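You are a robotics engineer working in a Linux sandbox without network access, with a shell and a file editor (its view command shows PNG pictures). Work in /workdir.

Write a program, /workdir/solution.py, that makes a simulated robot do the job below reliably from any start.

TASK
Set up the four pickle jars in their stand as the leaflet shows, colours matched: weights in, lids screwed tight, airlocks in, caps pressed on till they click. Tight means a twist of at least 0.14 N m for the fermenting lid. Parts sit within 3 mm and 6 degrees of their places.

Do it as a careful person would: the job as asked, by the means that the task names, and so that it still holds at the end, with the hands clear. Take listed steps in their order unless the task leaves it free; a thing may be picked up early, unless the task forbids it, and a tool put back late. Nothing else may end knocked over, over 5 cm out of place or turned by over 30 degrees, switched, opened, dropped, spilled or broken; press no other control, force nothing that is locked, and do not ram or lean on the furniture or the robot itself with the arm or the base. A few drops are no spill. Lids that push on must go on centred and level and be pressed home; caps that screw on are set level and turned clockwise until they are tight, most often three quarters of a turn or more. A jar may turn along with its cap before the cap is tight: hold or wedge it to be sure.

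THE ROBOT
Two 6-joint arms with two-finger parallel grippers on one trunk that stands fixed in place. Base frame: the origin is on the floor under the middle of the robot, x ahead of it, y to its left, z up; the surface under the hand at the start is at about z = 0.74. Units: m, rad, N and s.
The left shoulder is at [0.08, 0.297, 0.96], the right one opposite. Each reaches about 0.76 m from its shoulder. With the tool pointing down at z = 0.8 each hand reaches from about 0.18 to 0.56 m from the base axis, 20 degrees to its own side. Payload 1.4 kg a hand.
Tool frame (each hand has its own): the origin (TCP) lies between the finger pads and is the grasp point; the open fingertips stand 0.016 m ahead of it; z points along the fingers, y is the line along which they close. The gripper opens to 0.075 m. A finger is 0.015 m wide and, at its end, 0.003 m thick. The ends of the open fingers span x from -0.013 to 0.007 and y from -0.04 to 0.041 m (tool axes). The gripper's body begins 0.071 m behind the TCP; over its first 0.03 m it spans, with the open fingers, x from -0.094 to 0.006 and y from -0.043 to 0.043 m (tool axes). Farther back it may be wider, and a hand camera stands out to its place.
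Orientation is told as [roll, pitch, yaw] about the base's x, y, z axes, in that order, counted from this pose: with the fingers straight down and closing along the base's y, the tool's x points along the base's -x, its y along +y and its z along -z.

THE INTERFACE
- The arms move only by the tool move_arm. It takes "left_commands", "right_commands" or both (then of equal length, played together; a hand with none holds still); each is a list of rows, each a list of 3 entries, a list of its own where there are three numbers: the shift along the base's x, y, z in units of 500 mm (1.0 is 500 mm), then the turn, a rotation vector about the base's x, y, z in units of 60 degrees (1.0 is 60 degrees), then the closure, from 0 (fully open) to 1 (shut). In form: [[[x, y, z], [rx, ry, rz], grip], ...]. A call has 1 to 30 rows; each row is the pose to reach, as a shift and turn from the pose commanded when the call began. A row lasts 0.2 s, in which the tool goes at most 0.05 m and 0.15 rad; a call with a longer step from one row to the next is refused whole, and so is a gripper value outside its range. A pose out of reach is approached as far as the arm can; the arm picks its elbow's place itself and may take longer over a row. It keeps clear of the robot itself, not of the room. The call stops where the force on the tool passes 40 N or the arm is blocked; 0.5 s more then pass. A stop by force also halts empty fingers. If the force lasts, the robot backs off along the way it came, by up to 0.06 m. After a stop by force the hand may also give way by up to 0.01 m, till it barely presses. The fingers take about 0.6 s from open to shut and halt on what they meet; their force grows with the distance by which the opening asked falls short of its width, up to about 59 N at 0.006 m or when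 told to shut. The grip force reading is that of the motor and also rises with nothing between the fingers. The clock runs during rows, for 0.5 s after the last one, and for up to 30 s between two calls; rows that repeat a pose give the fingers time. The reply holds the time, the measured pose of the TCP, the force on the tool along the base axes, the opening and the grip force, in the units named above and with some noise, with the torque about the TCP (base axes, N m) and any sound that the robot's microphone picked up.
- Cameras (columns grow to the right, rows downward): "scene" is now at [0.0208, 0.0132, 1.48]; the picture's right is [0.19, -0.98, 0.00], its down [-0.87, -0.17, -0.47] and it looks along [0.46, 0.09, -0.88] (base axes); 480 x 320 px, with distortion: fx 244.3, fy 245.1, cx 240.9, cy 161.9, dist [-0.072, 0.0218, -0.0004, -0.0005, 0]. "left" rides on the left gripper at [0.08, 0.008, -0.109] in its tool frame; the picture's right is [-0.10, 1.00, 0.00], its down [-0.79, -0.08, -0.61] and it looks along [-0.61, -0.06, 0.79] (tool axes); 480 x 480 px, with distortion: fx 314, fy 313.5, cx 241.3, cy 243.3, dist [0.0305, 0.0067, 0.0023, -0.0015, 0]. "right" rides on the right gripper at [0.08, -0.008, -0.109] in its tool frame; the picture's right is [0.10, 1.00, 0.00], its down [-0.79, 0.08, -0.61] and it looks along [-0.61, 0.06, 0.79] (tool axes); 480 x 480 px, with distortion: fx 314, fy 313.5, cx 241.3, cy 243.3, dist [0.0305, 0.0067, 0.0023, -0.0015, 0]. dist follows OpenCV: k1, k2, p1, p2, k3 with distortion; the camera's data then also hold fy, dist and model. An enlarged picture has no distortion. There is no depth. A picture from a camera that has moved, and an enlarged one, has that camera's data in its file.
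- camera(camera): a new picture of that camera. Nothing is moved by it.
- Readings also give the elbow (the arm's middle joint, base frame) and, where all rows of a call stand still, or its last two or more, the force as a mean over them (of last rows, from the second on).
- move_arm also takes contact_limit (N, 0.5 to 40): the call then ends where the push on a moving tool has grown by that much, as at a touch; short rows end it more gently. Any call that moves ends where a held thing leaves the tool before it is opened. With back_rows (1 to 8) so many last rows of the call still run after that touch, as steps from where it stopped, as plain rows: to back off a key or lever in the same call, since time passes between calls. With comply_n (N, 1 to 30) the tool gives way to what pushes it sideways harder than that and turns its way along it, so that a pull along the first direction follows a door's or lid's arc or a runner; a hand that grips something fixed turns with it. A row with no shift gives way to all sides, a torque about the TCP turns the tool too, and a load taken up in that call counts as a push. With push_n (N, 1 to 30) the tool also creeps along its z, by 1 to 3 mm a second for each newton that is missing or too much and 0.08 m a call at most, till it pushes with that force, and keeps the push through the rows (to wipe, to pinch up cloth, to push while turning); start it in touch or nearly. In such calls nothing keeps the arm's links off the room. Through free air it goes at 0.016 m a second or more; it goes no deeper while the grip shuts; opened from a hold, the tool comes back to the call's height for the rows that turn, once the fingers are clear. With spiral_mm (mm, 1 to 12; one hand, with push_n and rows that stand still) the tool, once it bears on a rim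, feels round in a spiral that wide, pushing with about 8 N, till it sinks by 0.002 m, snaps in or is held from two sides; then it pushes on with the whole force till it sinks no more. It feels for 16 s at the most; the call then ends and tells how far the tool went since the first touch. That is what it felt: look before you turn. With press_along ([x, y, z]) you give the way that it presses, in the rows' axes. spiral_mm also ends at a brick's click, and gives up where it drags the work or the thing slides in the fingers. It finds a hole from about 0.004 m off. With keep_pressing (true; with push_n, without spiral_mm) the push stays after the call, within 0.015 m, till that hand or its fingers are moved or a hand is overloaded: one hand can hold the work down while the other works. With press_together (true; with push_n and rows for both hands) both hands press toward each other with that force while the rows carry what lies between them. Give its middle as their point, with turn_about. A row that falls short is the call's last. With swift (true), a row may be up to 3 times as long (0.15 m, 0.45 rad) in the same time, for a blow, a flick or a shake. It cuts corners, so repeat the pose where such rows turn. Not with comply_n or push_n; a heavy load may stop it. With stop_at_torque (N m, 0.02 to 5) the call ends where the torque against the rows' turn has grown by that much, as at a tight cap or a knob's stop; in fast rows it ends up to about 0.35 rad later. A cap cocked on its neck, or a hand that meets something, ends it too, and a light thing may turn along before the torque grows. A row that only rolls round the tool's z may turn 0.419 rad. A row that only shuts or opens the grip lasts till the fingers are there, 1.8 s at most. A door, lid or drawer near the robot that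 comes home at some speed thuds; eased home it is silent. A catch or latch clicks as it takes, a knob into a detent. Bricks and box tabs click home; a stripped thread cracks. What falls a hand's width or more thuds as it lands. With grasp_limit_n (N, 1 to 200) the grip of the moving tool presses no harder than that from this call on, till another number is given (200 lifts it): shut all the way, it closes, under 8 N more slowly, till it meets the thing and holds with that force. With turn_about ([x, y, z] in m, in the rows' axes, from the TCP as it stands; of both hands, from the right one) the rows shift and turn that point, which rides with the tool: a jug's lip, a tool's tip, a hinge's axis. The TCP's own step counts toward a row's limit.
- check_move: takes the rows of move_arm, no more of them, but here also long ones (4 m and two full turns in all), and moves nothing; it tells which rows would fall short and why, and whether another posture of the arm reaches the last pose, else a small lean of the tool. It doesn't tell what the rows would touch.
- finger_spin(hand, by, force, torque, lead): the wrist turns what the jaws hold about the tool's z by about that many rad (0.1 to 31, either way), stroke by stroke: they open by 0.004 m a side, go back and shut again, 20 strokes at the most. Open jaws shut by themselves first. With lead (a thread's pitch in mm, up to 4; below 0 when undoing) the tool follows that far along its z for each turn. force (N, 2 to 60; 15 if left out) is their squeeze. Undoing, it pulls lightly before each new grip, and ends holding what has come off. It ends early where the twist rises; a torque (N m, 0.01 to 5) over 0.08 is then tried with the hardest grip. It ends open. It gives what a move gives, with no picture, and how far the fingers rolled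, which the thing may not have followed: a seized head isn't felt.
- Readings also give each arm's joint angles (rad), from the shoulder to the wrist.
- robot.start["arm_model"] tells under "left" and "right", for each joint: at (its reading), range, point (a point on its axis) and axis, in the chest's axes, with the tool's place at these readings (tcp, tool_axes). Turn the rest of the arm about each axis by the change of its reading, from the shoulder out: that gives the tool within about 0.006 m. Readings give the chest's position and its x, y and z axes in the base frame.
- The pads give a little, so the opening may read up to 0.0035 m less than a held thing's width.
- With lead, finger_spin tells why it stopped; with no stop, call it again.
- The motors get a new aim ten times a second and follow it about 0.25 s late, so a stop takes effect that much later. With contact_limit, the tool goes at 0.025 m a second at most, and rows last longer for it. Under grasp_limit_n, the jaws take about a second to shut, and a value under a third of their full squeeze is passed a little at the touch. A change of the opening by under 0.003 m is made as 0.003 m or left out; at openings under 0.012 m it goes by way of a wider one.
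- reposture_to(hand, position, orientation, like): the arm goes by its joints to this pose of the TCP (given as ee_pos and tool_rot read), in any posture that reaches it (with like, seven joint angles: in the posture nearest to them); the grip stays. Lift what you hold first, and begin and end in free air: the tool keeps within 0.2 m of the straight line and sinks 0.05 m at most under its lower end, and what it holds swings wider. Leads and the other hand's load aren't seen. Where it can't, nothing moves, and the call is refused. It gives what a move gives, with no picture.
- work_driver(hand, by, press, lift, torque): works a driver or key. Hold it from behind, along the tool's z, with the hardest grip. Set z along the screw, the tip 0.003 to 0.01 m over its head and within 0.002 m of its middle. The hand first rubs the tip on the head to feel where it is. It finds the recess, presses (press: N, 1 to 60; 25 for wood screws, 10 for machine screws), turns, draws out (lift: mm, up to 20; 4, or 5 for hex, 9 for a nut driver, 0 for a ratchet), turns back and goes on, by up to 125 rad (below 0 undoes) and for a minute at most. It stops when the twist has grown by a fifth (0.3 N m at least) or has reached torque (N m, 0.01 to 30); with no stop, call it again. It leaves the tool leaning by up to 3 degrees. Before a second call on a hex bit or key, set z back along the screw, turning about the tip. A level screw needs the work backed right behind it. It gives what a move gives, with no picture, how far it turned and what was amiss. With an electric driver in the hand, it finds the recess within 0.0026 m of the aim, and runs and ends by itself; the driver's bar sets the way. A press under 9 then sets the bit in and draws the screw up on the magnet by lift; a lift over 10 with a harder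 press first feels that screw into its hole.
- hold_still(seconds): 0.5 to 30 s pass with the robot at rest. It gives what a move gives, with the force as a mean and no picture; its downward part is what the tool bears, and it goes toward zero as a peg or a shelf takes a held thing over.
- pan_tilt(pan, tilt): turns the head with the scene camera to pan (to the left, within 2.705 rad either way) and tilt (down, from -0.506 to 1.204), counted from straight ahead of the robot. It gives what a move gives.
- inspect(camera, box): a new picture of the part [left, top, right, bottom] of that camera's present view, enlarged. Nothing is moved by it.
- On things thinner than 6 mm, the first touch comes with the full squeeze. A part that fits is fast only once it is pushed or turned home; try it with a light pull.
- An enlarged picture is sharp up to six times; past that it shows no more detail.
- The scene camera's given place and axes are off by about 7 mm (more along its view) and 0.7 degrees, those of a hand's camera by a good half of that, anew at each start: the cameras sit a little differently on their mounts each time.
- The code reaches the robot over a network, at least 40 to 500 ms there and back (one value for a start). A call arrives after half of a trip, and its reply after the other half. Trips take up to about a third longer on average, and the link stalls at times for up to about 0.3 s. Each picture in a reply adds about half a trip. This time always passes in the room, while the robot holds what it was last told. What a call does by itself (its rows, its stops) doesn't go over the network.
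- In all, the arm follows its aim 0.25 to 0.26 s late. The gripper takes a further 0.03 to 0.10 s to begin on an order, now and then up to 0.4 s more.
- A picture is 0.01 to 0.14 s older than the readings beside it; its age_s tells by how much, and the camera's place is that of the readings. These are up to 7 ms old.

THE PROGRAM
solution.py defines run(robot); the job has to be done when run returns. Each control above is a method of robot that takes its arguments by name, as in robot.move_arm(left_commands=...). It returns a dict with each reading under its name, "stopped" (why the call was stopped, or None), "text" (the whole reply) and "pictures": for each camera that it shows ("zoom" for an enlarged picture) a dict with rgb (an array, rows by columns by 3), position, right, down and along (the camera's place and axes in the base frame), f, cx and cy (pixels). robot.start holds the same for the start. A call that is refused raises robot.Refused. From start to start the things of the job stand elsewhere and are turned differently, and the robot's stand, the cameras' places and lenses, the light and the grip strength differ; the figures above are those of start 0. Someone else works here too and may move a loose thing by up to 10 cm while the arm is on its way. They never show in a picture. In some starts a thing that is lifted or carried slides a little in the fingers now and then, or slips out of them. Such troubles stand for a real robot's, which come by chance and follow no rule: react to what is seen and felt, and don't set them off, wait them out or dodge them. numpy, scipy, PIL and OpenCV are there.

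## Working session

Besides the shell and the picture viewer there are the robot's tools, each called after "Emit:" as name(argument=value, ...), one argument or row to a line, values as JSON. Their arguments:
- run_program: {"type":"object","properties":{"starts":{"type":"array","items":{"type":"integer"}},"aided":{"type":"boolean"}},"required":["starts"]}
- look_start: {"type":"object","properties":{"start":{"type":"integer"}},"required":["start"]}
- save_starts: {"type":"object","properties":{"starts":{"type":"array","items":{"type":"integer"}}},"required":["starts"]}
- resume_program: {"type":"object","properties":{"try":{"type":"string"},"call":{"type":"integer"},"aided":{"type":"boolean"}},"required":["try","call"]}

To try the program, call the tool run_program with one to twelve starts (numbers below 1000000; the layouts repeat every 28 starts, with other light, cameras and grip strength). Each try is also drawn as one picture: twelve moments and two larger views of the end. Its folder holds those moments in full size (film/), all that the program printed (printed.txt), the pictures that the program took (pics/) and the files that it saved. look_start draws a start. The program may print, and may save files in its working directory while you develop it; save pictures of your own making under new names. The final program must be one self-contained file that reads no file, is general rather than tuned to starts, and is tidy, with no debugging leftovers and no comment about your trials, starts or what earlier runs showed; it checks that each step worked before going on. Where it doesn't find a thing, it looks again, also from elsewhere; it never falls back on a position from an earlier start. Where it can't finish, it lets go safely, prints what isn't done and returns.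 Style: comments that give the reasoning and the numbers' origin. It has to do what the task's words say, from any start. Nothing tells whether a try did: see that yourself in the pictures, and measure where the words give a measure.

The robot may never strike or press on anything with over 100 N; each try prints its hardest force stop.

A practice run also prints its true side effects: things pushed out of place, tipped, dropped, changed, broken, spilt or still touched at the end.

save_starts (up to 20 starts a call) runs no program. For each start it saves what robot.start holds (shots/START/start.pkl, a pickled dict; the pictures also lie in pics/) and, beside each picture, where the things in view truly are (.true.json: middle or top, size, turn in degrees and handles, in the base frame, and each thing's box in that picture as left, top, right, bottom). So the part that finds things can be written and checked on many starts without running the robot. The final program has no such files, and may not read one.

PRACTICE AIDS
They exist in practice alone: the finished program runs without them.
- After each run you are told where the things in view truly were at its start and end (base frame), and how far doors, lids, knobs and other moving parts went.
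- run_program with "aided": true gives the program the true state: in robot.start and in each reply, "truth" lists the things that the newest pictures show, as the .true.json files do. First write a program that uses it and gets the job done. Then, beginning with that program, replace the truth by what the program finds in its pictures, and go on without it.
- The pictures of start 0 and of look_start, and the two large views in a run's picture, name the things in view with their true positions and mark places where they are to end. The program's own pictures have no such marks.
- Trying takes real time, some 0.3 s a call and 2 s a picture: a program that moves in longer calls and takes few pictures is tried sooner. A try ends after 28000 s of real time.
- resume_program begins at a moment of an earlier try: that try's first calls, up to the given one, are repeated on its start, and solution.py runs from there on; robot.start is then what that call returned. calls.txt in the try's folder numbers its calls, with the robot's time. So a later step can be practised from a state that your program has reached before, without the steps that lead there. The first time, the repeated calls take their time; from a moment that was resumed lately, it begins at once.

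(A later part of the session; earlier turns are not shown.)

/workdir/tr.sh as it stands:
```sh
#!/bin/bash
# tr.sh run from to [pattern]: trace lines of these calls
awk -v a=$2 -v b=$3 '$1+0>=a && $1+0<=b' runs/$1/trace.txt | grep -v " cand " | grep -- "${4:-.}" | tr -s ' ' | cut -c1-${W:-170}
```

```bash
cd /workdir && cat src/i_job.py
```

```text
# ------------------------------------------------------------------------------------------------
# The job.
# ------------------------------------------------------------------------------------------------

# In the leaflet's order. on: what a thing sits on; height: of its foot over that one's; depth: how far below
# the rim that is; loose: how much higher it is let go, or stands until it is home; within: below that it
# counts as in; play: sideways, as a sigma. The heights are measured on parts that are home.
Seat = collections.namedtuple("Seat", "on height depth loose within play")
SEAT = {"jar": Seat("stand", 0.0105, 0.0155, 0.0, 0.006, 0.0006),
        "weight": Seat("jar", 0.069, 0.026, 0.002, 0.012, 0.0012),
        "lid": Seat("jar", 0.081, 0.014, 0.005, 0.008, 0.0005),
        "airlock": Seat("lid", 0.015, 0.011, 0.003, 0.005, 0.0005),
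        "cap": Seat("airlock", 0.0635, 0.0105, 0.002, 0.004, 0.0005)}
# Where a seat is tried, one after the other: along the fingers' lean, and across it, where pictures tell more.
ASIDE = 0.001 * np.array([[0, 0], [0, 0], [-1.8, 0], [1.8, 0], [-3.6, 0], [3.6, 0], [0, 1.5], [0, -1.5]])
# The lid needs 0.14 N m. The wrist's friction adds up to 0.09 to the reading, so both bounds lie that much higher.
FREE_TORQUE, TIGHT_TORQUE = 0.11, 0.24
EMPTY = 0.004  # the opening of fingers that have shut on nothing
PATIENCE = 12  # mishaps that one step of the leaflet may have
CRUISE = TABLE_Z + HEIGHT["jar"] + 0.03  # an empty hand passes over whatever may have been moved into its way

# Views of the table: distance, inward bearing and height of the tool, its turn and its lean (degrees).
TOUR = ((0.30, 40, 0.97, 0, 3), (0.38, 45, 0.95, -30, 15), (0.33, 5, 0.96, 30, 0), (0.25, -10, 0.94, 0, -3),
        (0.36, -30, 0.95, 10, 5), (0.44, 10, 0.94, 0, 25))


def parked(arm):
    """High, and drawn back to its own side, an arm hides nothing from the head."""
    return from_polar(arm, [0.26, (-25 if arm.hand == "right" else 40) * DEG, 1.16, 0, 0, -45 * DEG])


def is_parked(arm):
    return norm(arm.tool.p - parked(arm).p) < 0.05


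class Job:
    def __init__(self, robot):
        self.robot, self.world = robot, World(robot, Arm)
        self.planner = Planner(self.world)
        self.doubted = None  # the thing that is being worked on
        self.mapped = self.sure = False  # whether the room has been seen at all, and since the last mishap
        self.wary = True  # whether a neighbour that seems to be gone is a reason to look round

    @property
    def troubles(self):
        return Mishap, self.robot.Refused, np.linalg.LinAlgError, cv2.error

    # Looking round.

    def travel(self, arm, goal):
        held = arm.held
        load = held.local(envelope(held.kind)) if held else np.zeros((0, 3))
        width = max(arm.width, (1 - arm.closure) * FULL_WIDTH)
        path = find_path(Room(self.world), arm, arm.tool, goal, width, load)
        if path is None:
            raise NoWay(f"the {arm.hand} arm finds no free way")
        if path:
            arm.follow(path)

    def park(self, arms):
        for arm in arms:
            if not is_parked(arm):
                self.travel(arm, parked(arm))

    def begin(self):
        """The first look. The head then stays as it is: its pictures are enlarged instead."""
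        world = self.world
        self.park(world.arms.values())
        if world.head is None:
            world.read(self.robot.pan_tilt(pan=0.0, tilt=0.95))
            world.head = Head(world.belief, self.robot.camera(camera="scene")["pictures"]["scene"])
        picture = world.panorama()
        world.map_room(picture)
        world.find_stand(picture)
        world.observe(picture, world.head)
        world.search([picture])
        world.find_rack(picture)
        world.observe(picture, world.head)
        self.tour(picture)
        self.mapped = True

    def tour(self, panorama, doubts=()):
        """Views from many postures show what the head can't see, and how each arm differs from its readings."""
        world, pictures = self.world, [panorama]
        for arm in world.arms.values():
            side, first = SIDE[arm.hand], len(pictures)
            for out, bearing, height, turn, tilt in TOUR:
                view = from_polar(arm, [out, side * bearing * DEG, height, side * turn * DEG, 0, -tilt * DEG])
                try:
                    self.travel(arm, view)
                except NoWay:
                    continue
                pictures.append(world.through_hand(arm))
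                if len(pictures) <= first + 3:
                    world.align(pictures[-1], arm)
                world.observe(pictures[-1], arm, most=12)
            self.park([arm])
        for picture in pictures:
            if world.stand.local is None:
                world.find_stand(picture)
        world.review(pictures)
        world.search_again(pictures, doubts)
        trace("missing", [str(thing) for thing in world.things if thing.local is None])

    def survey(self):
        """With both arms out of the way, check all that is known and look for what is not."""
        world = self.world
        # To the head, an airlock that lies pointing away looks upright. A hand that is still near sees the difference.
        views = [world.through_hand(arm) for arm in world.arms.values() if not arm.held and not is_parked(arm)]
        self.park(world.arms.values())
        picture = world.panorama()
        world.find_stand(picture)
        self.find_fallen()
        verdicts, lost = world.observe(picture, world.head), []
        for thing in sorted(world.parts(), key=lambda thing: list(SEAT).index(thing.kind)):
            verdict = verdicts.get(thing)
            if thing is self.doubted and verdict and views and not thing.seat:
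                verdict = world.vote(views, thing.kind, thing.colour, thing.pose, world.scene(thing)) > KEPT
            unproven = thing is self.doubted and not verdict
            if not thing.holder and (verdict is False or thing.parent in lost or unproven):
                lost.append(thing)
        trace("LOST", [(str(thing), thing.pose.p, verdicts.get(thing)) for thing in lost])
        for thing in lost:
            if not thing.seat:
                thing.forget()
        world.search_again([picture] + views, lost)
        world.observe(picture, world.head)
        doubts = [thing for thing in lost if thing.seat and thing.misses > 1]
        elusive = self.planner.tries(self.doubted) % 3 == 2  # one view alone can't tell how far away a thing is
        wanting = doubts or elusive or len(world.known()) < len(world.things)
        if wanting and not any(arm.held for arm in world.arms.values()):
            self.tour(picture, doubts)
        self.wary, self.doubted = bool(lost), None
        trace("missing", [str(thing) for thing in world.things if thing.local is None])

    def find_fallen(self):
        """A thing that slipped from the fingers may have fallen into its place. That is checked before the
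        table is, since the head would take it for one that stands behind the stand."""
        world = self.world
        for thing in world.things:
            if (thing.local is None and thing.bound and thing.bound in self.open_places(thing.kind)
                    and not world.seated(thing.kind, thing.bound)):
                thing.seat = thing.bound
                self.assume_seated(thing)
                picture = world.through_head(thing.middle, 6)
                vote = world.vote([picture], thing.kind, thing.colour, thing.pose, world.scene(thing))
                trace("REP fallen", thing, vote)
                if vote < (0.52 if thing.kind == "weight" else 0.35):  # pale pickles alone pass for a weight up to 0.4
                    thing.forget()

    def look(self, arm, things, zoom=None):
        """Measure these things, and others near, with the hand's camera and the head's. Verdicts by thing."""
        world = self.world
        verdicts = world.observe(world.through_hand(arm), arm, things, most=7)
        if zoom:
            picture = world.through_head(things[-1].middle, zoom)
            for thing, verdict in world.observe(picture, world.head, things, most=6).items():
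                if verdict or verdicts.get(thing) is None:
                    verdicts[thing] = verdict
        for thing, verdict in verdicts.items():
            thing.misses = 0 if verdict else thing.misses + (verdict is False)
        check(things)
        return verdicts

    # Choosing what to do next.

    def done(self, kind, colour):
        thing = self.world.seated(kind, colour)
        return thing is not None and (thing.fast or kind not in ("lid", "cap"))

    def seat_pose(self, kind, colour):
        seat = SEAT[kind]
        return Pose(self.world.seated(seat.on, colour).pose([POCKET_X[colour] * (kind == "jar"), 0, seat.height]))

    def standoff(self, thing, colour):
        return thing.pose.p - self.seat_pose(thing.kind, colour).p

    def open_places(self, kind):
        """The colours at which all that comes before this kind is done, and this one is not."""
        earlier = list(SEAT)[:list(SEAT).index(kind)]
        return [colour for colour in COLOURS
                if all(self.done(each, colour) for each in earlier) and not self.done(kind, colour)]

    def moves(self, kind):
        """What could be moved next, the best first: the thing, the colour of its place, and the leg or None."""
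        world, planner = self.world, self.planner
        held = [arm.held for arm in world.arms.values() if arm.held]
        for thing in [] if held else planner.hemmed_in(kind):
            yield thing, None, planner.aside(thing)
        for thing in held:  # after two mishaps in one grip, a fresh grip is the better way on
            if planner.distrust(thing, thing.holder.grasp) > 1:
                yield thing, None, planner.aside(thing)
        goals = {colour: self.seat_pose(kind, colour) for colour in self.open_places(kind)}
        loose = [thing for thing in held or world.known(kind)
                 if thing.kind == kind and thing.seat is None and thing.colour in (None, *goals)]
        rooms = {colour: Room(world, world.stack(colour)) for colour in goals}
        grasps = {thing: planner.all_grasps(thing) for thing in loose}
        starts = {thing: planner.starts(thing, grasps[thing]) for thing in loose}
        pairs = [(thing, colour) for thing in loose if starts[thing]
                 for colour in goals if thing.colour in (None, colour)]

        def ends(among, colour):
            return planner.choices([grasp for grasp in among if grasp.firm], rooms[colour], goals[colour])

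        legs = {(thing, colour): planner.direct(starts[thing], ends(starts[thing], colour), goals[colour])
                for thing, colour in pairs}
        direct = [pair for pair in pairs if legs[pair]]

        def urgency(pair):  # first serve what has the fewest other partners
            partners = min(sum(other[i] is pair[i] for other in direct) for i in (0, 1))
            return partners, min(leg.cost for leg in legs[pair])

        for thing, colour in sorted(direct, key=urgency):
            yield thing, colour, planner.cheapest(thing, legs[thing, colour])
        for thing, colour in pairs:
            detours = planner.indirect(thing, grasps[thing], starts[thing], ends(grasps[thing], colour))
            yield thing, colour, planner.cheapest(thing, detours)
        for other in held or [other for thing in loose for other in planner.in_the_way(thing)]:
            yield other, None, planner.aside(other)

    # Taking and letting go.

    def approach(self, thing, grasp, tool):
        """Bring the open fingers round a thing, as tool is to it now; it may be moved meanwhile."""
        arm, planned, rise = grasp.arm, thing.pose, grasp.rise(thing.pose)
        self.park(other for other in self.world.arms.values() if other is not arm)
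        arm.open_to(grasp.hold.opening)

        def at(height):
            if is_lying(planned):
                return (thing.pose @ planned.inv() @ tool).moved(UP * height)
            return tool.moved(thing.pose.p - planned.p + UP * height)

        high = next((height for height in np.linspace(max(rise, CRUISE - tool.p[2]), rise, 6)
                     if arm.posture_for(at(height), 0.0) is not None and not arm.is_stretched(at(height))), rise)
        self.travel(arm, at(high))
        if abs(grasp.tilt) > 60 * DEG and not is_lying(planned):  # so far out, the arm's model is off by about 5 mm
            thing.loosen(spread(0.005, 0.004, 0.5 * DEG))
        for other, verdict in self.confirm(arm, thing, 3).items():
            if verdict is False and self.wary and other.seat is None and norm(other.middle - thing.middle) < 0.2:
                raise Mishap(f"the {other} is not where it was")
        if high > rise + 0.03:
            arm.glide(at(rise), 0.02)
            self.confirm(arm, thing, proof=False)
        arm.glide(at(rise))
        if is_lying(planned) and self.world.turn_round(self.world.through_hand(arm), thing):
            raise Mishap(f"the {thing} lies the other way round")
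        arm.glide(at(0.0))
        self.confirm(arm, thing, proof=False)
        arm.settle(Pose(), at(0.0), 0.0015)
        if arm.q[2] < STRETCHED and norm(arm.tool.p - at(0.0).p) > max(0.7 * grasp.hold.depth, 0.0035):
            raise Mishap(f"the fingers do not reach round the {thing}")

    def confirm(self, arm, thing, zoom=None, proof=True):
        """See that a thing is where it should be. Without proof it is enough that nothing speaks against that."""
        verdicts = self.look(arm, [thing], zoom)
        if not verdicts.get(thing):
            arm.rest(3.0)  # a stretched arm may swing for so long
            verdicts = self.look(arm, [thing], 5)
        if verdicts.get(thing) is False or (proof and not verdicts.get(thing)):
            raise Mishap(f"the {thing} is not where it should be")
        return verdicts

    def check_hold(self, arm, others=(), zoom=None):
        """Measure how the held thing sits in the fingers; if it doesn't show there, it has slid farther."""
        thing = arm.held
        if arm.width < EMPTY:
            raise Mishap(f"the {thing} has slipped out of the fingers")
        verdicts = self.look(arm, [*others, thing], zoom)
        if verdicts.get(thing) is False:
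            thing.loosen(4 * thing.freedom())
            verdicts = self.look(arm, [*others, thing], zoom)
        return verdicts

    def take(self, thing, grasp):
        arm, hold = grasp.arm, grasp.hold
        arm.grip(hold.force)
        if abs(arm.width - hold.width) > 0.005:
            raise Mishap(f"the grip on the {thing} is {arm.width * 1000:.0f} mm wide")
        local = arm.tool.inv() @ thing.pose  # the pads centre it, and set its axis square to their travel
        local = local.turned_about(local(UP * hold.height), swing(local.z, local.z * [1, 0, 1]))
        local.p[1] = 0.0
        thing.put(arm.tool @ local, in_frame(arm.tool, [0.001, 0.0003, 0.001, 0.4 * DEG, DEG, 0.4 * DEG]), arm)
< truncated lines 286-314 >
...f.look(grasp.arm, [thing], 6).get(thing) is False:
                raise Mishap(f"the {thing} has not stayed in its place")
        else:
            self.confirm(grasp.arm, thing, 6)
        trace("REP seated", thing, thing.seat and (self.standoff(thing, thing.seat) * 1e3).round(1), round(np.arccos(min(1.0, thing.local.z[2])) / DEG, 1))

    def tool_for(self, thing, pose, like):
        """The tool's pose, turned as little as can be from like, that gives the held thing this pose."""
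        R = rot(swing(like.R @ thing.local.z, pose.z)) @ like.R
        return Pose(pose.p - R @ thing.local.p, R)

    def set_down(self, thing, leg):
        arm = thing.holder
        self.travel(arm, self.tool_for(thing, leg.pose, leg.put).moved(UP * 0.03))
        self.check_hold(arm, zoom=3)
        arm.glide(self.tool_for(thing, leg.pose, leg.put), 0.006, free=False)
        arm.press(2.0)

    # Fitting.

    def sight(self, thing, colour, zoom):
        """Measure the held thing against what it goes into."""
        below, stand = self.world.seated(SEAT[thing.kind].on, colour), self.world.stand
        verdicts = self.check_hold(thing.holder, dict.fromkeys([stand, below]), zoom)
        if verdicts.get(thing) is False or abs(thing.holder.width - HOLD[thing.kind].width) > 0.005:
            raise Mishap(f"the {thing} is badly held")
        if not verdicts.get(below) and not verdicts.get(stand):
            raise Mishap(f"the {below} is not where it was")

    def insert(self, thing, colour, leg):
        """Lower the held thing into its seat. If it stays on the rim, lift it, measure anew and try again."""
        arm, seat, lean = thing.holder, SEAT[thing.kind], leg.put.z * [1, 1, 0]

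        def over(gap, aside=0.0):
            tool = self.tool_for(thing, self.seat_pose(thing.kind, colour), leg.put)
            if arm.posture_for(tool, 0.08) is None:
                raise Mishap(f"the {thing} sits too far askew in the fingers")
            return tool.moved(UP * gap + aside)

        self.travel(arm, over(seat.depth + 0.03))
        self.sight(thing, colour, 4)
        for along, across in ASIDE:
            # Leaning fingers come down about a millimetre beyond their aim, as the wrist lags.
            aside = along * unit(lean) + across * leg.put.R[:, 1] - 0.001 * lean
            arm.glide(over(seat.depth + 0.008))
            self.sight(thing, colour, 6)
            arm.settle(thing.local, over(seat.depth + 0.003, aside) @ thing.local, 0.0005)
            check([thing])
            arm.glide(over(seat.loose, aside), 0.004, free=False)
            trace("REP down", thing, round(leg.grasp.tilt / DEG), (self.standoff(thing, colour) * 1e3).round(1))
            height = self.standoff(thing, colour)[2]
            if thing.kind != "weight" and height < seat.depth - 0.001:
                arm.sink(4.0, height)
            trace("REP sunk", thing, (self.standoff(thing, colour) * 1e3).round(1))
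            if thing.kind in ("airlock", "cap") and not arm.heard_click():  # these may slide in the fingers instead
                arm.press(0.0)
                thing.loosen(thing.freedom())
                self.sight(thing, colour, 6)
                trace("REP seen", thing, (self.standoff(thing, colour) * 1e3).round(1), round(np.arccos(thing.pose.z[2]) / DEG, 1))
            if self.standoff(thing, colour)[2] < seat.within or arm.heard_click():
                thing.seat = colour
                return
            arm.press(0.0)
            thing.loosen(thing.freedom())
        raise Mishap(f"the {thing} does not go in")

    def centre(self, weight, grasp):
        """The jar leaves a weight over 2 mm of play, so it is let go in the very middle; anew if it then lies off."""
        arm, seat = grasp.arm, self.seat_pose("weight", weight.seat)
        for last in (False, False, True):
            arm.settle(weight.local, Pose(seat(UP * SEAT["weight"].loose), weight.pose.R), 0.0005, 0.0015)
            trace("REP centred", (self.standoff(weight, weight.seat) * 1e3).round(1))
            tool = arm.tool.moved(-UP * self.standoff(weight, weight.seat)[2])
            self.release(arm)
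            self.withdraw(weight, grasp)
            if last or norm(self.standoff(weight, weight.seat)[:2]) < 0.002:
                break
            arm.glide(tool, 0.006)
            self.take(weight, grasp)

    def twist(self, arm, axis, angle, push, stray):
        """Turn the tool clockwise about an upright axis, while its push down goes to so many newtons."""
        level, middle = arm.tool, arm.tool(arm.point)
        if arm.held:
            middle = arm.held.pose.p
            level = level.turned_about(middle, swing(arm.held.pose.z, UP))
        level = level.moved((axis - middle) * [1, 1, 0])
        pushes = arm.pushes(push, stray, int(np.ceil(abs(angle) / (4.5 * DEG))))
        turns = np.linspace(0, -angle, len(pushes) + 1)[1:]
        arm.follow([level.turned_about(axis, UP * turn) for turn in turns], push=pushes, free=False)

    def click(self, cap):
        """Press a cap home with the shut fingertips. A still arm that pushes so hard would count as blocked,
        so the hand turns to and fro a little."""
        grasp, tool = self.planner.pressing(cap)
        arm = grasp.arm
        trace("PLAN click", grasp)
        self.planner.tried.append((cap, grasp))
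        arm.sounds = ""
        self.approach(cap, grasp, tool.moved(UP * 0.006))
        arm.point = grasp.point
        arm.shift(-UP * 0.006, free=False)
        arm.sink(5.0, 0.006)
        for i, push in enumerate((10.0, 14.0, 18.0, 22.0, 26.0, 29.0)):
            try:
                self.twist(arm, cap.pose.p, (-1) ** i * 12 * DEG, push, STILL_STRAY)
            finally:
                cap.fast = arm.heard_click()
            trace("REP click", push, ((arm.tool(grasp.point) - cap.pose(UP * HEIGHT["cap"])) * 1e3).round(1), arm.force, arm.sounds)
            if cap.fast:
                break
        arm.press(0.0)
        self.assume_seated(cap)
        self.withdraw(cap, grasp)
        # A cap that stays silent under the full push twice, and is seen to be down, was home already.
        cap.fast |= self.planner.tries(cap) > 1 and self.standoff(cap, cap.seat)[2] < 0.001
        if not cap.fast:
            raise Mishap("the cap has not clicked")

    def strokes(self, lid, grasp, headings):
        """Each time it is asked, leaves the lid gripped at the first of these headings."""
        arm = grasp.arm
        self.approach(lid, grasp, grasp.tool(Pose(lid.pose.p), headings[0]))
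        while True:
            if arm.q[2] < STRETCHED:  # shutting on the seated lid could pull the elbow straight
                raise Mishap(f"the {arm.hand} arm is too far stretched to turn the {lid}")
            self.take(lid, grasp)
            arm.press(6.0)
            yield
            arm.follow([grasp.tool(Pose(lid.pose.p), heading) for heading in headings[::-1]])
            self.confirm(arm, lid)
            arm.settle(Pose(), grasp.tool(Pose(lid.pose.p), headings[0]), 0.002)

    def screw(self, lid):
        """Turn the lid, stroke by stroke. The jar would turn along, so at the end it is wedged into its pocket
        by a push on the lid: each newton down holds about 0.011 N m, and a slant presses it to the wall too."""
        jar, (grasp, headings) = self.world.seated("jar", lid.seat), self.planner.turning(lid)
        arm, start, torques = grasp.arm, lid.turned, [0.0]
        trace("PLAN screw", grasp, len(headings))
        self.planner.tried.append((lid, grasp))
        for _ in self.strokes(lid, grasp, headings):
            left = headings[0] - headings[-1]
            while left > 12 * DEG and not lid.fast:
                snug = sum(torque > FREE_TORQUE for torque in torques)
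                angle, push, stray = min(left, (20 if snug else 45) * DEG), 10.0, STILL_STRAY
                if snug or lid.turned > 4 * np.pi:
                    arm.slant = 0.25 * (lid.turned > np.pi)  # so little tips no jar; the lid must be in its thread
                    push, stray = min(28.0, 19.0 + 1.5 * snug, arm.most_push(TURNING_STRAY)), TURNING_STRAY
                self.twist(arm, jar.pose.p, angle, push, stray)
                left, lid.turned = left - angle, lid.turned + angle
                torques.append(arm.torque[2])
                trace("REP turn", round(lid.turned / DEG), round(arm.push, 1), arm.torque[2], (self.standoff(lid, lid.seat) * 1e3).round(1))
                lid.fast = min(torques[-2:]) > TIGHT_TORQUE
            self.release(arm)
            if lid.fast:
                break
            if lid.turned > start + 6 * np.pi:
                raise Mishap(f"the {lid} does not get tight")
        self.assume_seated(jar)
        self.withdraw(lid, grasp)
        # The thread is about 1.3 turns long. A lid that jams much sooner, and stands high, is cocked.
        if lid.turned < 300 * DEG and self.standoff(lid, lid.seat)[2] > 0.002:
            self.unscrew(lid, grasp, headings[::-1])
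            raise Mishap(f"the {lid} was cocked")

    def unscrew(self, lid, grasp, headings):
        """Turn a lid back to a quarter turn before its start, where it drops level again."""
        axis, stroke = self.world.seated("jar", lid.seat).pose.p, headings[-1] - headings[0]
        for _ in self.strokes(lid, grasp, headings):
            self.twist(grasp.arm, axis, -stroke, 20.0 if lid.fast else 4.0, TURNING_STRAY)
            self.release(grasp.arm)
            lid.fast, lid.turned = False, lid.turned - stroke
            if lid.turned < -np.pi / 2:
                break

    # The course of the job.

    def step(self, kind):
        """One carry, or the finishing of a thing that is loosely in its place."""
        if self.world.stand.local is None:
            raise NoWay("the stand is not found")
        for colour in self.open_places(kind):
            self.doubted = self.world.seated(kind, colour)
            if self.doubted:
                return self.screw(self.doubted) if kind == "lid" else self.click(self.doubted)
        move = next((move for move in self.moves(kind) if move[2]), None)
        if move is None:
            raise NoWay(f"no {kind} is found that can be brought to its place")
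        self.carry(*move)

    def carry(self, thing, colour, leg):
        trace("PLAN", thing, thing.pose.p, colour, leg.grasp, leg.grasp.firm, round(leg.cost, 2), leg.final)
        arm, self.doubted = leg.grasp.arm, thing
        self.planner.tried.append((thing, leg.grasp))
        if not arm.held:
            self.approach(thing, leg.grasp, leg.pick)
            self.take(thing, leg.grasp)
            arm.shift(UP * LIFT)
            self.check_hold(arm)
        if leg.final:
            arm.sounds, thing.turned, thing.bound = "", 0.0, colour
            self.insert(thing, colour, leg)
            if thing.kind == "weight":
                return self.centre(thing, leg.grasp)
            if thing.kind == "airlock":
                arm.sink(9.0, self.standoff(thing, colour)[2] + 0.001)
            thing.fast = thing.kind == "cap" and arm.heard_click()
        else:
            self.set_down(thing, leg)
            thing.set_aside = True
        self.release(arm)
        self.withdraw(thing, leg.grasp)

    def recover(self):
        """Get the hands clear, and see how things stand."""
        self.get_clear()
        if self.mapped:
            self.survey()
        else:
            self.begin()
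        self.sure = True

    def get_clear(self):
        """After a mishap: let go of what is seated, and lift the hands."""
        for arm in self.world.arms.values():
            thing = arm.held
            if thing:
                arm.rest(1.5)  # time for the fingers to shut, if they are empty
            if thing and arm.width < EMPTY:
                arm.held, arm.load = None, 0.0
                thing.forget()
            elif thing and thing.seat:
                self.release(arm)
            if not arm.held and arm.closure == 1 and arm.width > EMPTY:
                arm.open_to(arm.width + 0.012)  # only a little, since the fingers may be within a jar
            top = max([CRUISE] + [block_of(other).top + 0.03 for other in self.world.known()
                                  if other.holder is None and block_of(other).outside(arm.tool.p) < 0.02])
            if arm.tool.p[2] < top:
                self.raise_hand(arm, top)
            arm.find_aim()

    def raise_hand(self, arm, height):
        """A hand that is stopped on its way up time and again is not forced; what it holds is left on the table."""
        for _ in range(6):
            with contextlib.suppress(Mishap):
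                goal = arm.attainable(arm.tool.moved(UP * (height - arm.tool.p[2])), STRETCHED)
                return arm.glide(goal, free=arm.aim_known)
        if arm.held and arm.held.pose.p[2] < TABLE_Z + 0.02:
            with contextlib.suppress(Mishap):
                arm.open_to(arm.width + 0.02)
        raise Stuck(f"the {arm.hand} arm does not come free")

    def stage(self, kind):
        """One step of the leaflet. After a mishap the job goes on from what it then sees."""
        mishaps = 0
        for _ in range(40):
            if not self.open_places(kind) or mishaps > PATIENCE:
                break
            try:
                if not self.sure:
                    self.recover()
                else:
                    self.step(kind)
                    self.planner.tried.clear()
                    self.wary, self.doubted = True, None
            except self.troubles as trouble:
                trace("MISHAP", trouble)
                print(f"{trouble}; looking again")
                mishaps, self.sure = mishaps + (3 if isinstance(trouble, NoWay) else 1), False
            snapshot(self)

    def finish(self):
        """Put down whatever is still in a hand, draw the arms back, and look the result over."""
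        for _ in range(3):
            try:
                self.get_clear()
                for thing in [arm.held for arm in self.world.arms.values() if arm.held]:
                    leg = self.planner.aside(thing)
                    if leg:
                        self.carry(thing, None, leg)
                return self.recover()
            except self.troubles as trouble:
                print(trouble)

    def undone(self):
        return [f"{colour} {kind}" for kind in SEAT for colour in COLOURS if not self.done(kind, colour)]


def run(robot):
    job = Job(robot)
    try:
        for _ in range(2):  # a second pass takes up what the last look found wanting
            for kind in SEAT:
                job.stage(kind)
            job.finish()
            if not job.undone():
                print("All four jars are set up.")
                return
    except Stuck as stuck:
        print(stuck)
    print("Not done:", ", ".join(job.undone()) or "the hands are not clear")
```

```bash
cd /workdir && W=210 ./tr.sh 047_start347 198 216; echo; W=210 ./tr.sh 047_start339 50 65; echo; W=210 ./tr.sh 047_start339 586 598
```

```text
198 left weight 106 0.64 0.71 [ 0.8 0. -0.8 -0.7 0.2 -0. ]
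198 left stand 62 0.21 0.91 [ 1.7 -1.2 1.2 0.1 -0.1 0.4]
198 left yellow lid 38 0.19 0.78 [ 0.5 -0.6 -0.3 0. 0.1 -0. ]
198 left green jar 89 0.52 0.72 [-0.2 -0.5 0.4 0.3 -0. -0. ]
198 left weight 57 0.4 0.82 [-0. -0.3 0.2 -0.1 -0.2 -0. ]
198 left airlock 227 0.7 0.7 [-1.8 -0.7 1.4 0.2 -0.2 -0. ]
198 left weight 0 0.0 0.0 [0. 0. 0. 0. 0. 0.]
199 drive left 16 short [ 2. 1. -8. 8. 4. 1.] xyz [-0.3 -0.6 1.4] F [-4.8 2.1 -1.3] [-0.02 -0.03 0. ] w 0.0128 
200 left stand 205 0.67 0.92 [-0.2 -1.3 -0.7 0.1 0. 0. ]
200 left green jar 163 1.0 0.5 [-0. -0.3 0.9 0.1 -0.5 -0. ]
200 left weight 106 0.64 0.54 [ 0.4 -0.3 -0.3 -1. -0.7 -0. ]
200 left red jar 168 1.0 0.61 [-0.4 -0. 0.3 -0.2 0.1 -0. ]
200 left yellow jar 168 1.0 0.68 [-0.5 0.3 0.5 -0.4 0.2 -0. ]
200 left purple jar 56 0.38 0.56 [-0.8 5.8 3.2 0.2 0.7 0. ]
201 scene stand 217 0.63 0.95 [ 0.4 -0.4 -0.5 0. -0.1 0. ]
201 scene green jar 170 1.0 0.57 [-1.2 -0.5 2.2 0.2 -0.2 -0. ]
201 scene weight 96 0.6 0.68 [ 5.7 1.4 -6.5 -0.4 -0.9 -0. ]
201 scene yellow lid 150 0.64 1.0 [-2.7 -1.9 4.1 -0.3 0.1 0. ]
201 scene red jar 176 1.0 0.62 [-2.6 -0.3 3.9 0.4 0.1 -0. ]
201 scene yellow jar 97 0.57 0.68 [-1.5 0.2 2.8 0.3 0.2 -0. ]
202 drive left 3 short [ 5. -9. 3. -2. 5. 2.] xyz [-0.2 -1.5 3.6] F [0.6 0.9 0.7] [-0.01 0.04 -0.02] w 0.0128 
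203 left stand 198 0.66 0.93 [ 0.7 -0.9 -0.5 0.1 0.1 0.2]
203 left green jar 147 1.0 0.48 [-0.6 0.1 1.3 0.6 -0. -0. ]
203 left weight 104 0.68 0.54 [-2.3 1. 0.3 -2.4 -5.4 -0. ]
203 left red jar 167 1.0 0.62 [-0.3 -0.2 0.2 -0.2 0.1 -0. ]
203 left yellow jar 149 0.93 0.68 [-0.6 0.6 0.7 -0.4 0.3 -0. ]
203 left purple jar 40 0.27 0.54 [ 0.2 -0.2 -0. 0.2 0.3 0. ]
204 scene stand 100 0.29 0.9 [-1.2 -1.1 1.6 0. 0. -0. ]
204 scene green jar 157 1.0 0.5 [-2. -0.7 3.1 0.2 -0.1 0. ]
204 scene weight 101 0.64 0.52 [-3.7 -0.5 7.8 -3.6 -3.4 -0.2]
204 scene red jar 176 1.0 0.6 [-1.7 -0.4 2.6 0.3 -0.1 -0. ]
205 drive left 1 short [ 3. 1. 8. -8. 6. 1.] xyz [-0.4 -0.7 -2.6] F [-3.5 1.1 -1.6] [-0.02 0. 0.01] w 0.0128 
206 drive left 1 short [ 2. -4. 2. -0. 3. 1.] xyz [-0.4 -0.5 1.4] F [-2.4 1.2 -0.3] [ 0. -0.02 -0.01] w 0.0128 
207 drive left 1 short [ 3. -6. 13. -5. 2. 8.] xyz [-1.9 -0.8 -0.5] F [-0.2 0. -0.4] [0.03 0. 0.03] w 0.0126 
208 drive left 1 short [ 2. -0. 1. 1. 2. 8.] xyz [-0.8 -0.8 -0.2] F [-0.1 -0.2 -0.4] [-0.01 -0.05 -0.01] w 0.0126 
209 drive left 1 short [ 2. 0. 3. -3. 2. 9.] xyz [-0.6 -1.1 -0.8] F [-3.3 1.5 -0.6] [0.04 0.01 0.01] w 0.0126 
210 drive left 1 short [ 4. -3. 17. -8. 3. 10.] xyz [-2.5 -1. -2.9] F [-0.7 0.8 -0.1] [-0.01 -0.02 -0.04] w 0.0126 
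211 drive left 1 short [ 2. -16. 13. -9. 4. 2.] xyz [ 0. -0.6 4.2] F [ 1. -0.3 0.3] [-0.01 0.05 0.01] w 0.0126 
212 drive left 1 short [ 2. -6. 13. -8. 1. 4.] xyz [-1.1 -0.5 -0.4] F [-1.5 1.2 -1.6] [0.02 0.04 0.02] w 0.0126 
213 drive left 1 short [ 1. -10. 13. -2. 2. 10.] xyz [-2.1 -0. 1.5] F [ 1.4 -0.9 1.4] [ 0.02 0.02 -0.06] w 0.0126 
213 settled [-2.5 0.1 5.3 2.9 3.9 -0.2]
214 drive left 12 short [ 3. -5. 8. -1. 4. 4.] xyz [-1.5 -0.5 0.6] F [-4.2 2.4 -0.9] [-0.01 0.01 -0.05] w 0.0126 
214 REP down weight 15 [1. 0.4 1.3]
214 REP sunk weight [1. 0.4 1.3]
215 drive left 1 short [ 4. -5. 14. -6. 2. 3.] xyz [-1.8 -0.9 -0.9] F [ 1.9 0. -0.3] [ 0. -0.01 0. ] w 0.0126 
216 drive left 1 short [ 3. -7. 24. -14. 6. 7.] xyz [-1.6 -0.1 -2.6] F [-1.2 0.9 -0.6] [ 0.01 -0.04 0.02] w 0.0126 

50 right green jar 166 0.84 0.47 [-1.2 -0.5 -0.8 -0.6 1.2 -0. ]
50 right purple jar 108 0.61 0.75 [-2.1 -3.9 3.2 -0.8 0.4 0. ]
50 right weight 167 1.0 0.93 [-2.5 -0.5 2.3 -0. -0.8 0. ]
50 right airlock 100 0.3 0.39 [-0.1 -0.3 1.2 -0.2 0.1 -0. ]
50 right red jar 167 1.0 0.8 [-2.3 -3.3 0.3 0.3 0. 0. ]
50 right weight 133 1.0 0.91 [ 1.7 8.1 -3.8 1.3 -0.5 -0. ]
50 right airlock 168 1.0 0.53 [ 0.3 0.3 0.4 -0.2 -0.1 -0. ]
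51 scene stand 259 0.61 0.95 [-0.9 0. 0.7 0.1 -0. -0.1]
51 scene green jar 141 0.67 0.61 [-2.3 -1.3 -0.8 -0.3 2.5 -0.1]
51 scene green lid 110 0.47 1.0 [-4.3 -0.1 10.4 -0.5 0.1 -0. ]
51 scene purple jar 210 1.0 0.69 [-3.1 -1.6 6.7 0.2 -0.6 -0. ]
51 scene yellow jar 0 0.0 0.0 [0. 0. 0. 0. 0. 0.]
51 scene red jar 140 0.66 0.83 [-13.4 -7. 15. 0.7 0.5 0. ]
52 drive right 3 short [ 2. -5. -3. 5. 3. 1.] xyz [-0.2 0.7 3.1] F [-1. -1.9 -1.6] [ 0.01 -0.01 0.03] w 0.0554 
53 right stand 112 0.4 0.96 [-1.4 -0.5 1.3 0.2 -0.1 -0.3]
53 right green jar 168 0.85 0.44 [-0.2 0.4 -0.7 -0. 0.6 -0. ]
53 right purple jar 75 0.4 0.79 [-1.6 -4.4 1.7 -0.3 0.9 0. ]
53 right weight 174 1.0 0.94 [-1. 0. 1. 0.1 -1. -0. ]
53 right red jar 117 0.68 0.8 [ 0.4 0.3 -0.8 0.2 0.3 0. ]
53 right weight 138 1.0 0.91 [ 2.2 8.8 -4.1 1.2 -0.6 -0. ]
53 right airlock 216 1.0 0.54 [ 0.7 0.7 -0.4 -0.5 0.3 -0. ]
54 scene stand 194 0.46 0.96 [-0.2 -0.1 -0.4 -0.1 0.1 0. ]
54 scene green jar 112 0.61 0.6 [ 0.7 -0.6 -3.7 -0.4 0.7 -0. ]
54 scene purple jar 213 1.0 0.56 [-1.1 -0. 2.1 0.8 -0.6 0. ]
54 scene weight 0 0.0 0.0 [0. 0. 0. 0. 0. 0.]
54 scene airlock 0 0.0 0.0 [0. 0. 0. 0. 0. 0.]
54 scene airlock 207 0.63 0.57 [-6.8 -2.5 8.4 0.2 -0.1 0. ]
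55 drive right 1 short [ 1. -0. -3. 7. -2. 3.] xyz [-1.4 0.3 0.6] F [ 1.6 1.6 -2.1] [ 0.02 -0.01 0.02] w 0.0554 
56 drive right 1 short [ 3. 1. -2. 14. 3. 2.] xyz [-2.5 -1.4 -0.6] F [-0.1 -0.6 -1. ] [-0.01 0.01 0.03] w 0.0554 
57 drive right 1 short [ 0. 2. -2. 9. -1. 4.] xyz [-1.5 -0.8 -0.6] F [-0.1 0.5 -2.6] [ 0.01 -0.03 -0.01] w 0.0554 
58 drive right 1 short [ 0. -3. 4. -1. -1. 8.] xyz [-0.8 0.1 0.4] F [ 0.6 1.4 -0.3] [-0.01 0.03 0.04] w 0.0554 
59 drive right 1 short [ 1. 2. -2. 2. 0. 0.] xyz [-0.5 0.4 -0.4] F [ 1.2 -0.1 -2.3] [-0.03 0.01 0. ] w 0.0554 
60 drive right 1 short [ 1. 0. -1. 2. 0. -1.] xyz [-0.6 0.1 -0. ] F [ 0.8 1.2 -2.4] [ 0. -0.03 0.02] w 0.0554 
61 drive right 1 short [ 2. -0. -4. 7. 1. 0.] xyz [-1. 0.3 0.9] F [ 5.7 5.7 -2.3] [-0.01 0. -0.02] w 0.0554 
62 drive right 1 short [-0. -4. -5. 9. -2. 4.] xyz [-0.4 -0.1 2.7] F [ 2.3 2.7 -2.1] [-0.02 -0.03 0.01] w 0.0554 
63 drive right 1 short [ 1. 2. -16. 17. 1. 6.] xyz [-0.2 0.6 2.5] F [ 1.4 0.6 -3.1] [ 0. -0.03 -0.01] w 0.0554 
63 settled [-1.1 -0.1 6.1 -0.4 0. 0. ]
64 drive right 5 short [ -1. 8. -10. 9. -0. -2.] xyz [ 0.3 -0.7 -1.9] F [-1.1 -0.5 1.8] [0.01 0.07 0.01] w 0.0554 
64 REP down green jar 20 [-0.6 0.4 1.5]
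65 drive right 4 short [ 2. 1. -4. 3. 2. -1.] xyz [-0.3 0.9 0.5] F [1.8 2.6 1.3] [0.07 0.05 0.01] w 0.0554 
65 REP sunk green jar [-0.5 -0.3 1. ]

586 drive left 3 short [-2. 6. -9. 3. -1. -0.] xyz [ 1.4 -0.1 -0.5] F [ 2.4 -3.2 0. ] [ 0.03 -0.01 -0.03] w 0.0585 
587 left stand 130 0.51 0.97 [-0.3 1.3 1.5 0. -0.1 -0. ]
587 left yellow jar 140 1.0 0.53 [-0. -0.2 1. -0.5 -0.2 0. ]
587 left yellow lid 125 0.65 0.72 [ 0.3 -0.6 -0.3 0.1 0.5 0. ]
587 left red lid 121 0.5 0.92 [ 0.6 -0.5 -0.4 0.6 -0.2 -0. ]
587 left weight 0 0.0 0.0 [0. 0. 0. 0. 0. 0.]
587 left purple lid 31 0.22 1.0 [ 0.9 -2.7 -1. -0.2 -0.1 0. ]
587 left weight 87 1.0 0.37 [ 0.6 -0.8 -0.5 -0. 0.1 0. ]
588 scene stand 228 0.68 0.84 [-0.5 0.1 0.6 0. 0.1 -0.1]
588 scene yellow jar 176 0.98 0.51 [-8. 2.2 16. -0.4 -0.4 0. ]
588 scene yellow lid 87 0.38 0.56 [ 9.7 -2.4 -14.1 -1.6 -0.5 -0. ]
588 scene red lid 80 0.34 0.65 [ 2. 0. -2.8 0.5 -0.1 -0. ]
588 scene purple lid 181 0.78 0.78 [-2.5 1.6 4.2 0.7 -0.1 -0. ]
588 scene red jar 83 0.71 0.6 [-0.6 -0.3 1.4 -0.2 0.2 0. ]
589 drive left 1 short [ 3. 8. -35. 29. 2. 6.] xyz [-0.5 -1.9 5.1] F [-1.3 1. 0.1] [ 0. -0.03 0.03] w 0.0585 
590 drive left 1 short [-0. -1. -1. -1. -2. 5.] xyz [ 0.2 -0.6 1.2] F [ 1.8 -2.9 -0.5] [ 0. -0.01 -0.01] w 0.0585 
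591 drive left 1 short [ 0. -3. -2. 0. -1. 0.] xyz [ 0.3 -0.7 2.2] F [ 1.6 -0.7 -0.3] [-0.01 -0.05 -0.05] w 0.0585 
592 drive left 1 short [-1. 1. -3. 4. -3. 2.] xyz [-0.1 0.3 0.2] F [ 2.5 -3.7 0.6] [ 0.02 0.04 -0.03] w 0.0585 
593 drive left 1 short [ -0. -1. -13. 12. -0. -0.] xyz [ 0.4 -0.3 3.8] F [ 1.7 -1.6 0.3] [ 0. -0.01 -0.03] w 0.0585 
594 drive left 1 short [ -0. 4. -10. 4. 0. -0.] xyz [ 0.9 -0.8 0.8] F [ 3.4 -2.6 -0.2] [0.01 0.02 0. ] w 0.0585 
595 drive left 1 short [ -0. -1. -12. 9. -2. 2.] xyz [ 0.5 -0.9 3.8] F [-2.4 3. -0.9] [-0.03 -0.03 -0.01] w 0.0585 
596 drive left 1 short [-1. -2. -0. -2. -3. 2.] xyz [ 0.5 -0.4 1.3] F [ 2.1 -2.1 -0.7] [-0.01 -0.02 -0.03] w 0.0585 
597 drive left 1 short [-0. 5. -3. 1. -2. -1.] xyz [ 0. -0.1 -1.6] F [ 2.5 -3.4 -0.4] [0.02 0.03 0.06] w 0.0585 
597 settled [ 0.6 -0.5 -3.6 0.9 1.1 -0.4]
598 drive left 6 short [ -0. 11. -23. 17. -3. 1.] xyz [ 0.2 -0.8 0.2] F [-2. 2.5 1.5] [0. 0.08 0.01] w 0.0585 
598 REP down yellow lid 25 [-0.4 1.2 4.9]
```

```bash
cd /workdir && sed -n 283,316p src/i_job.py; grep -n "STRETCHED" src/*.py; grep -n "def attainable" -A22 src/d_model.py
```

```text
        local = local.turned_about(local(UP * hold.height), swing(local.z, local.z * [1, 0, 1]))
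        local.p[1] = 0.0
        thing.put(arm.tool @ local, in_frame(arm.tool, [0.001, 0.0003, 0.001, 0.4 * DEG, DEG, 0.4 * DEG]), arm)
        arm.held, arm.grasp, arm.load, arm.point = thing, grasp, hold.load, local(UP * HEIGHT[thing.kind] / 2)

    def release(self, arm):
        """Let go of the held thing, which is in its seat or on the table."""
        thing, pose = arm.held, arm.held.pose
        arm.load = 0.0
        arm.press(0.0)
        arm.open_to(HOLD[thing.kind].width + (0.008 if thing.kind == "weight" else 0.02))
        arm.held = None
        if thing.seat:
            return self.assume_seated(thing)
        if is_lying(pose):
            pose = lying(thing.middle, np.arctan2(*pose.z[1::-1]), thing.kind)
        else:
            pose = Pose(np.r_[pose.p[:2], TABLE_Z])
        thing.leave(pose, sliding(thing.kind, pose, 0.002))

    def assume_seated(self, thing):
        seat = SEAT[thing.kind]
        unsure = seat.loose * (thing.kind in ("lid", "cap"))  # pictures have to tell how far down these are
        pose = self.seat_pose(thing.kind, thing.seat).moved(UP * unsure / 2)
        doubt = spread(seat.play, 0.0004 + unsure / 2, (0.3 + 300 * unsure) * DEG)
        thing.put(pose, doubt, self.world.seated(seat.on, thing.seat))

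    def withdraw(self, thing, grasp):
        """Lift the hand off a thing, and see that it has stayed."""
        grasp.arm.shift(UP * (grasp.rise(thing.pose) + 0.01))
        if thing.seat and thing.kind in ("jar", "weight"):
            if self.look(grasp.arm, [thing], 6).get(thing) is False:
                raise Mishap(f"the {thing} has not stayed in its place")
        else:
src/d_model.py:15:STRAIGHTEST, STRETCHED = 0.48, 0.6
src/e_world.py:226:        return joints_for(self.hand, self.base.inv() @ tool)[2] < STRETCHED
src/g_control.py:85:        stretching, paced = rows[:, 2].min() < STRETCHED, []
src/g_control.py:145:            if self.q[2] < STRETCHED:  # it may swing for a while
src/i_job.py:253:        if arm.q[2] < STRETCHED and norm(arm.tool.p - at(0.0).p) > max(0.7 * grasp.hold.depth, 0.0035):
src/i_job.py:438:            if arm.q[2] < STRETCHED:  # shutting on the seated lid could pull the elbow straight
src/i_job.py:559:                goal = arm.attainable(arm.tool.moved(UP * (height - arm.tool.p[2])), STRETCHED)
```

```bash
cd /workdir && grep -n "def pressing" -A32 src/h_plan.py; grep -n "def turning" -A34 src/h_plan.py; grep -n "def attainable" -B12 -A22 src/e_world.py; sed -n 8,22p src/d_model.py
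```

```text
290:    def pressing(self, cap):
291-        """A way to set the shut fingertips on a seated cap, and the tool's pose."""
292-        found = self.choices(self.grasps("cap", TOUCH), Room(self.world, self.world.stack(cap.seat)), cap.pose)
293-        if not found:
294-            raise NoWay("no hand has room to press the cap")
295-        grasp = min(found, key=lambda grasp: found[grasp][0] + 0.5 * self.distrust(cap, grasp))
296-        return grasp, found[grasp][1]
297-
298-    def aside(self, thing):
299-        """A carry to a free place from which the thing can be taken in its turn."""
300-        grasps, room, later = self.all_grasps(thing), Room(self.world, [thing]), self.later_room(thing)
301-        starts, legs = self.starts(thing, grasps), []
302-        for pose in self.free_places(thing, room) if starts else []:
303-            rest = self.least_cost(grasps, later, pose)
304-            if rest < np.inf and (thing.holder or norm(pose.p - thing.pose.p) > 0.06):
305-                legs += [Leg(starts[grasp][0] + cost + rest, grasp, starts[grasp][1], tool, pose, False)
306-                         for grasp, (cost, tool) in self.choices(starts, room, pose).items()]
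307-        return self.cheapest(thing, legs)
308-
309-    def free_places(self, thing, room):
310-        """Poses on bare table, well apart, the roomiest and handiest first."""
311-        points = lattice(np.arange(0.26, 0.66, 0.015), np.arange(-0.45, 0.46, 0.015), [TABLE_Z])
312-        size = HEIGHT[thing.kind] / 2 if is_lying(thing.pose) else RADIUS[thing.kind]
313-        gaps = np.minimum(room.distances(points), -self.world.table.outside(points)) - size
314-        merit = np.minimum(gaps, 0.06) - 0.1 * np.linalg.norm(points[:, :2] - (0.36, 0), axis=1)
315-        places = []
316-        for point in points[[i for i in np.argsort(-merit) if gaps[i] > 0.018]]:
317-            if len(places) < 14 and all(norm(point - other) > 0.055 for other in places):
318-                places.append(point)
319-        poses = [Pose(point) for point in places]
320-        if is_lying(thing.pose):
321-            poses += [lying(point, heading * DEG, thing.kind) for point in places[:6] for heading in range(0, 360, 45)]
322-        return poses
279:    def turning(self, lid):
280-        """A grasp that can turn a seated lid by long strokes, and their headings. Upright, it can push harder."""
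281-        room = Room(self.world, self.world.stack(lid.seat))
282-        sweeps = {grasp: grasp.sweep(room, Pose(lid.pose.p)) for grasp in self.grasps("lid")}
283-        merits = {grasp: min(len(sweep), 26) - grasp.tilt / (2 * DEG) - 10 * self.distrust(lid, grasp)
284-                  for grasp, sweep in sweeps.items() if len(sweep) >= 6}
285-        if not merits:
286-            raise NoWay(f"no hand has room to turn the {lid}")
287-        grasp = max(merits, key=merits.get)
288-        return grasp, sweeps[grasp]
289-
290-    def pressing(self, cap):
291-        """A way to set the shut fingertips on a seated cap, and the tool's pose."""
292-        found = self.choices(self.grasps("cap", TOUCH), Room(self.world, self.world.stack(cap.seat)), cap.pose)
293-        if not found:
294-            raise NoWay("no hand has room to press the cap")
295-        grasp = min(found, key=lambda grasp: found[grasp][0] + 0.5 * self.distrust(cap, grasp))
296-        return grasp, found[grasp][1]
297-
298-    def aside(self, thing):
299-        """A carry to a free place from which the thing can be taken in its turn."""
300-        grasps, room, later = self.all_grasps(thing), Room(self.world, [thing]), self.later_room(thing)
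301-        starts, legs = self.starts(thing, grasps), []
302-        for pose in self.free_places(thing, room) if starts else []:
303-            rest = self.least_cost(grasps, later, pose)
304-            if rest < np.inf and (thing.holder or norm(pose.p - thing.pose.p) > 0.06):
305-                legs += [Leg(starts[grasp][0] + cost + rest, grasp, starts[grasp][1], tool, pose, False)
306-                         for grasp, (cost, tool) in self.choices(starts, room, pose).items()]
307-        return self.cheapest(thing, legs)
308-
309-    def free_places(self, thing, room):
310-        """Poses on bare table, well apart, the roomiest and handiest first."""
311-        points = lattice(np.arange(0.26, 0.66, 0.015), np.arange(-0.45, 0.46, 0.015), [TABLE_Z])
312-        size = HEIGHT[thing.kind] / 2 if is_lying(thing.pose) else RADIUS[thing.kind]
313-        gaps = np.minimum(room.distances(points), -self.world.table.outside(points)) - size
209-    @property
210-    def pose(self):
211-        return self.tool
212-
213-    def deflection(self, q):
214-        return self.errors[6:12] + self.errors[12:18] * Posture(self.hand, q).gravity(self.load) + self.errors[18:]
215-
216-    def joints(self, tool):
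217-        """The readings at which the tool truly has this pose, or comes nearest to it."""
218-        q = joints_for(self.hand, self.base.inv() @ tool, STRAIGHTEST)
219-        return q - self.deflection(q)
220-
221:    def attainable(self, tool, elbow=STRAIGHTEST):
222-        """This pose, drawn inward if the elbow would be straighter than that."""
223-        return self.base @ Posture(self.hand, joints_for(self.hand, self.base.inv() @ tool, elbow)).tool
224-
225-    def is_stretched(self, tool):
226-        return joints_for(self.hand, self.base.inv() @ tool)[2] < STRETCHED
227-
228-    def posture_for(self, tool, slack):
229-        """The arm's posture with the tool at this pose, or None if a joint is over slack beyond its bounds."""
230-        q = joints_for(self.hand, self.base.inv() @ tool)
231-        read = q - self.errors[6:12]
232-        if q[2] > JOINT_LOW[2] - slack and (read > JOINT_LOW - slack).all() and (read < JOINT_HIGH + slack).all():
233-            return Posture(self.hand, q)
234-        return None
235-
236-    def frame(self):
237-        joint = both(self.base.R) @ self.posture.slopes(self.posture.tool.p)
238-        block = np.c_[carried(np.eye(6), self.tool.p - yaw_axis(self.hand)), joint,
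239-                      joint * self.posture.gravity(self.load), joint, np.zeros((6, 6))]
240-        return self.tool, self.belief.slopes(self.slot, block)
241-
242-    def mount_slopes(self, block):
243-        return self.belief.slopes(slice(self.slot.stop - 6, self.slot.stop), block)
SIDE = {"left": -1, "right": 1}
SHOULDER_AHEAD, UPPER_ARM, FOREARM, WRIST_DROP = 0.02, 0.264, np.array([0.245, 0, 0.06]), 0.074
WRIST_IN_TOOL = np.array([-0.044, 0, -0.1663])
# The ends of travel, and the bounds that plans keep to: these leave room for corrections and wind-up.
END_LOW, END_HIGH = np.array([-2.55, -1.52, 0.44, -1.52, 0.05, -2.04]), np.array([2.55, 2.04, 3.04, 1.525, 3.09, 2.04])
JOINT_LOW, JOINT_HIGH = END_LOW + [0.14, 0.14, 0.08, 0.14, 0.14, 0.14], END_HIGH - [0.14, 0.1, 0.14, 0.04, 0.14, 0.1]
# The elbow is straight at 0.24 rad. Near that it turns far for a short step, and below 0.44 the arm may swing.
STRAIGHTEST, STRETCHED = 0.48, 0.6
MASSES = np.array([1.25, 0.6, 0.75, 0.6])  # kg, estimated, at elbow, wrist pitch, wrist yaw and hand
FULL_WIDTH = 0.075
FINGERTIP = np.array([0.0055, 0.00135, 0.016])  # as the hand's camera sees it; y counts from the finger's inner face
# A finger's sloping edge (z, x), from a picture of the hand's side; its other edge is straight.
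FINGER_EDGE = ((0.016, -0.005), (0.008, -0.013), (0.0, -0.021), (-0.01, -0.031), (-0.02, -0.041),
               (-0.033, -0.059), (-0.046, -0.092))
```

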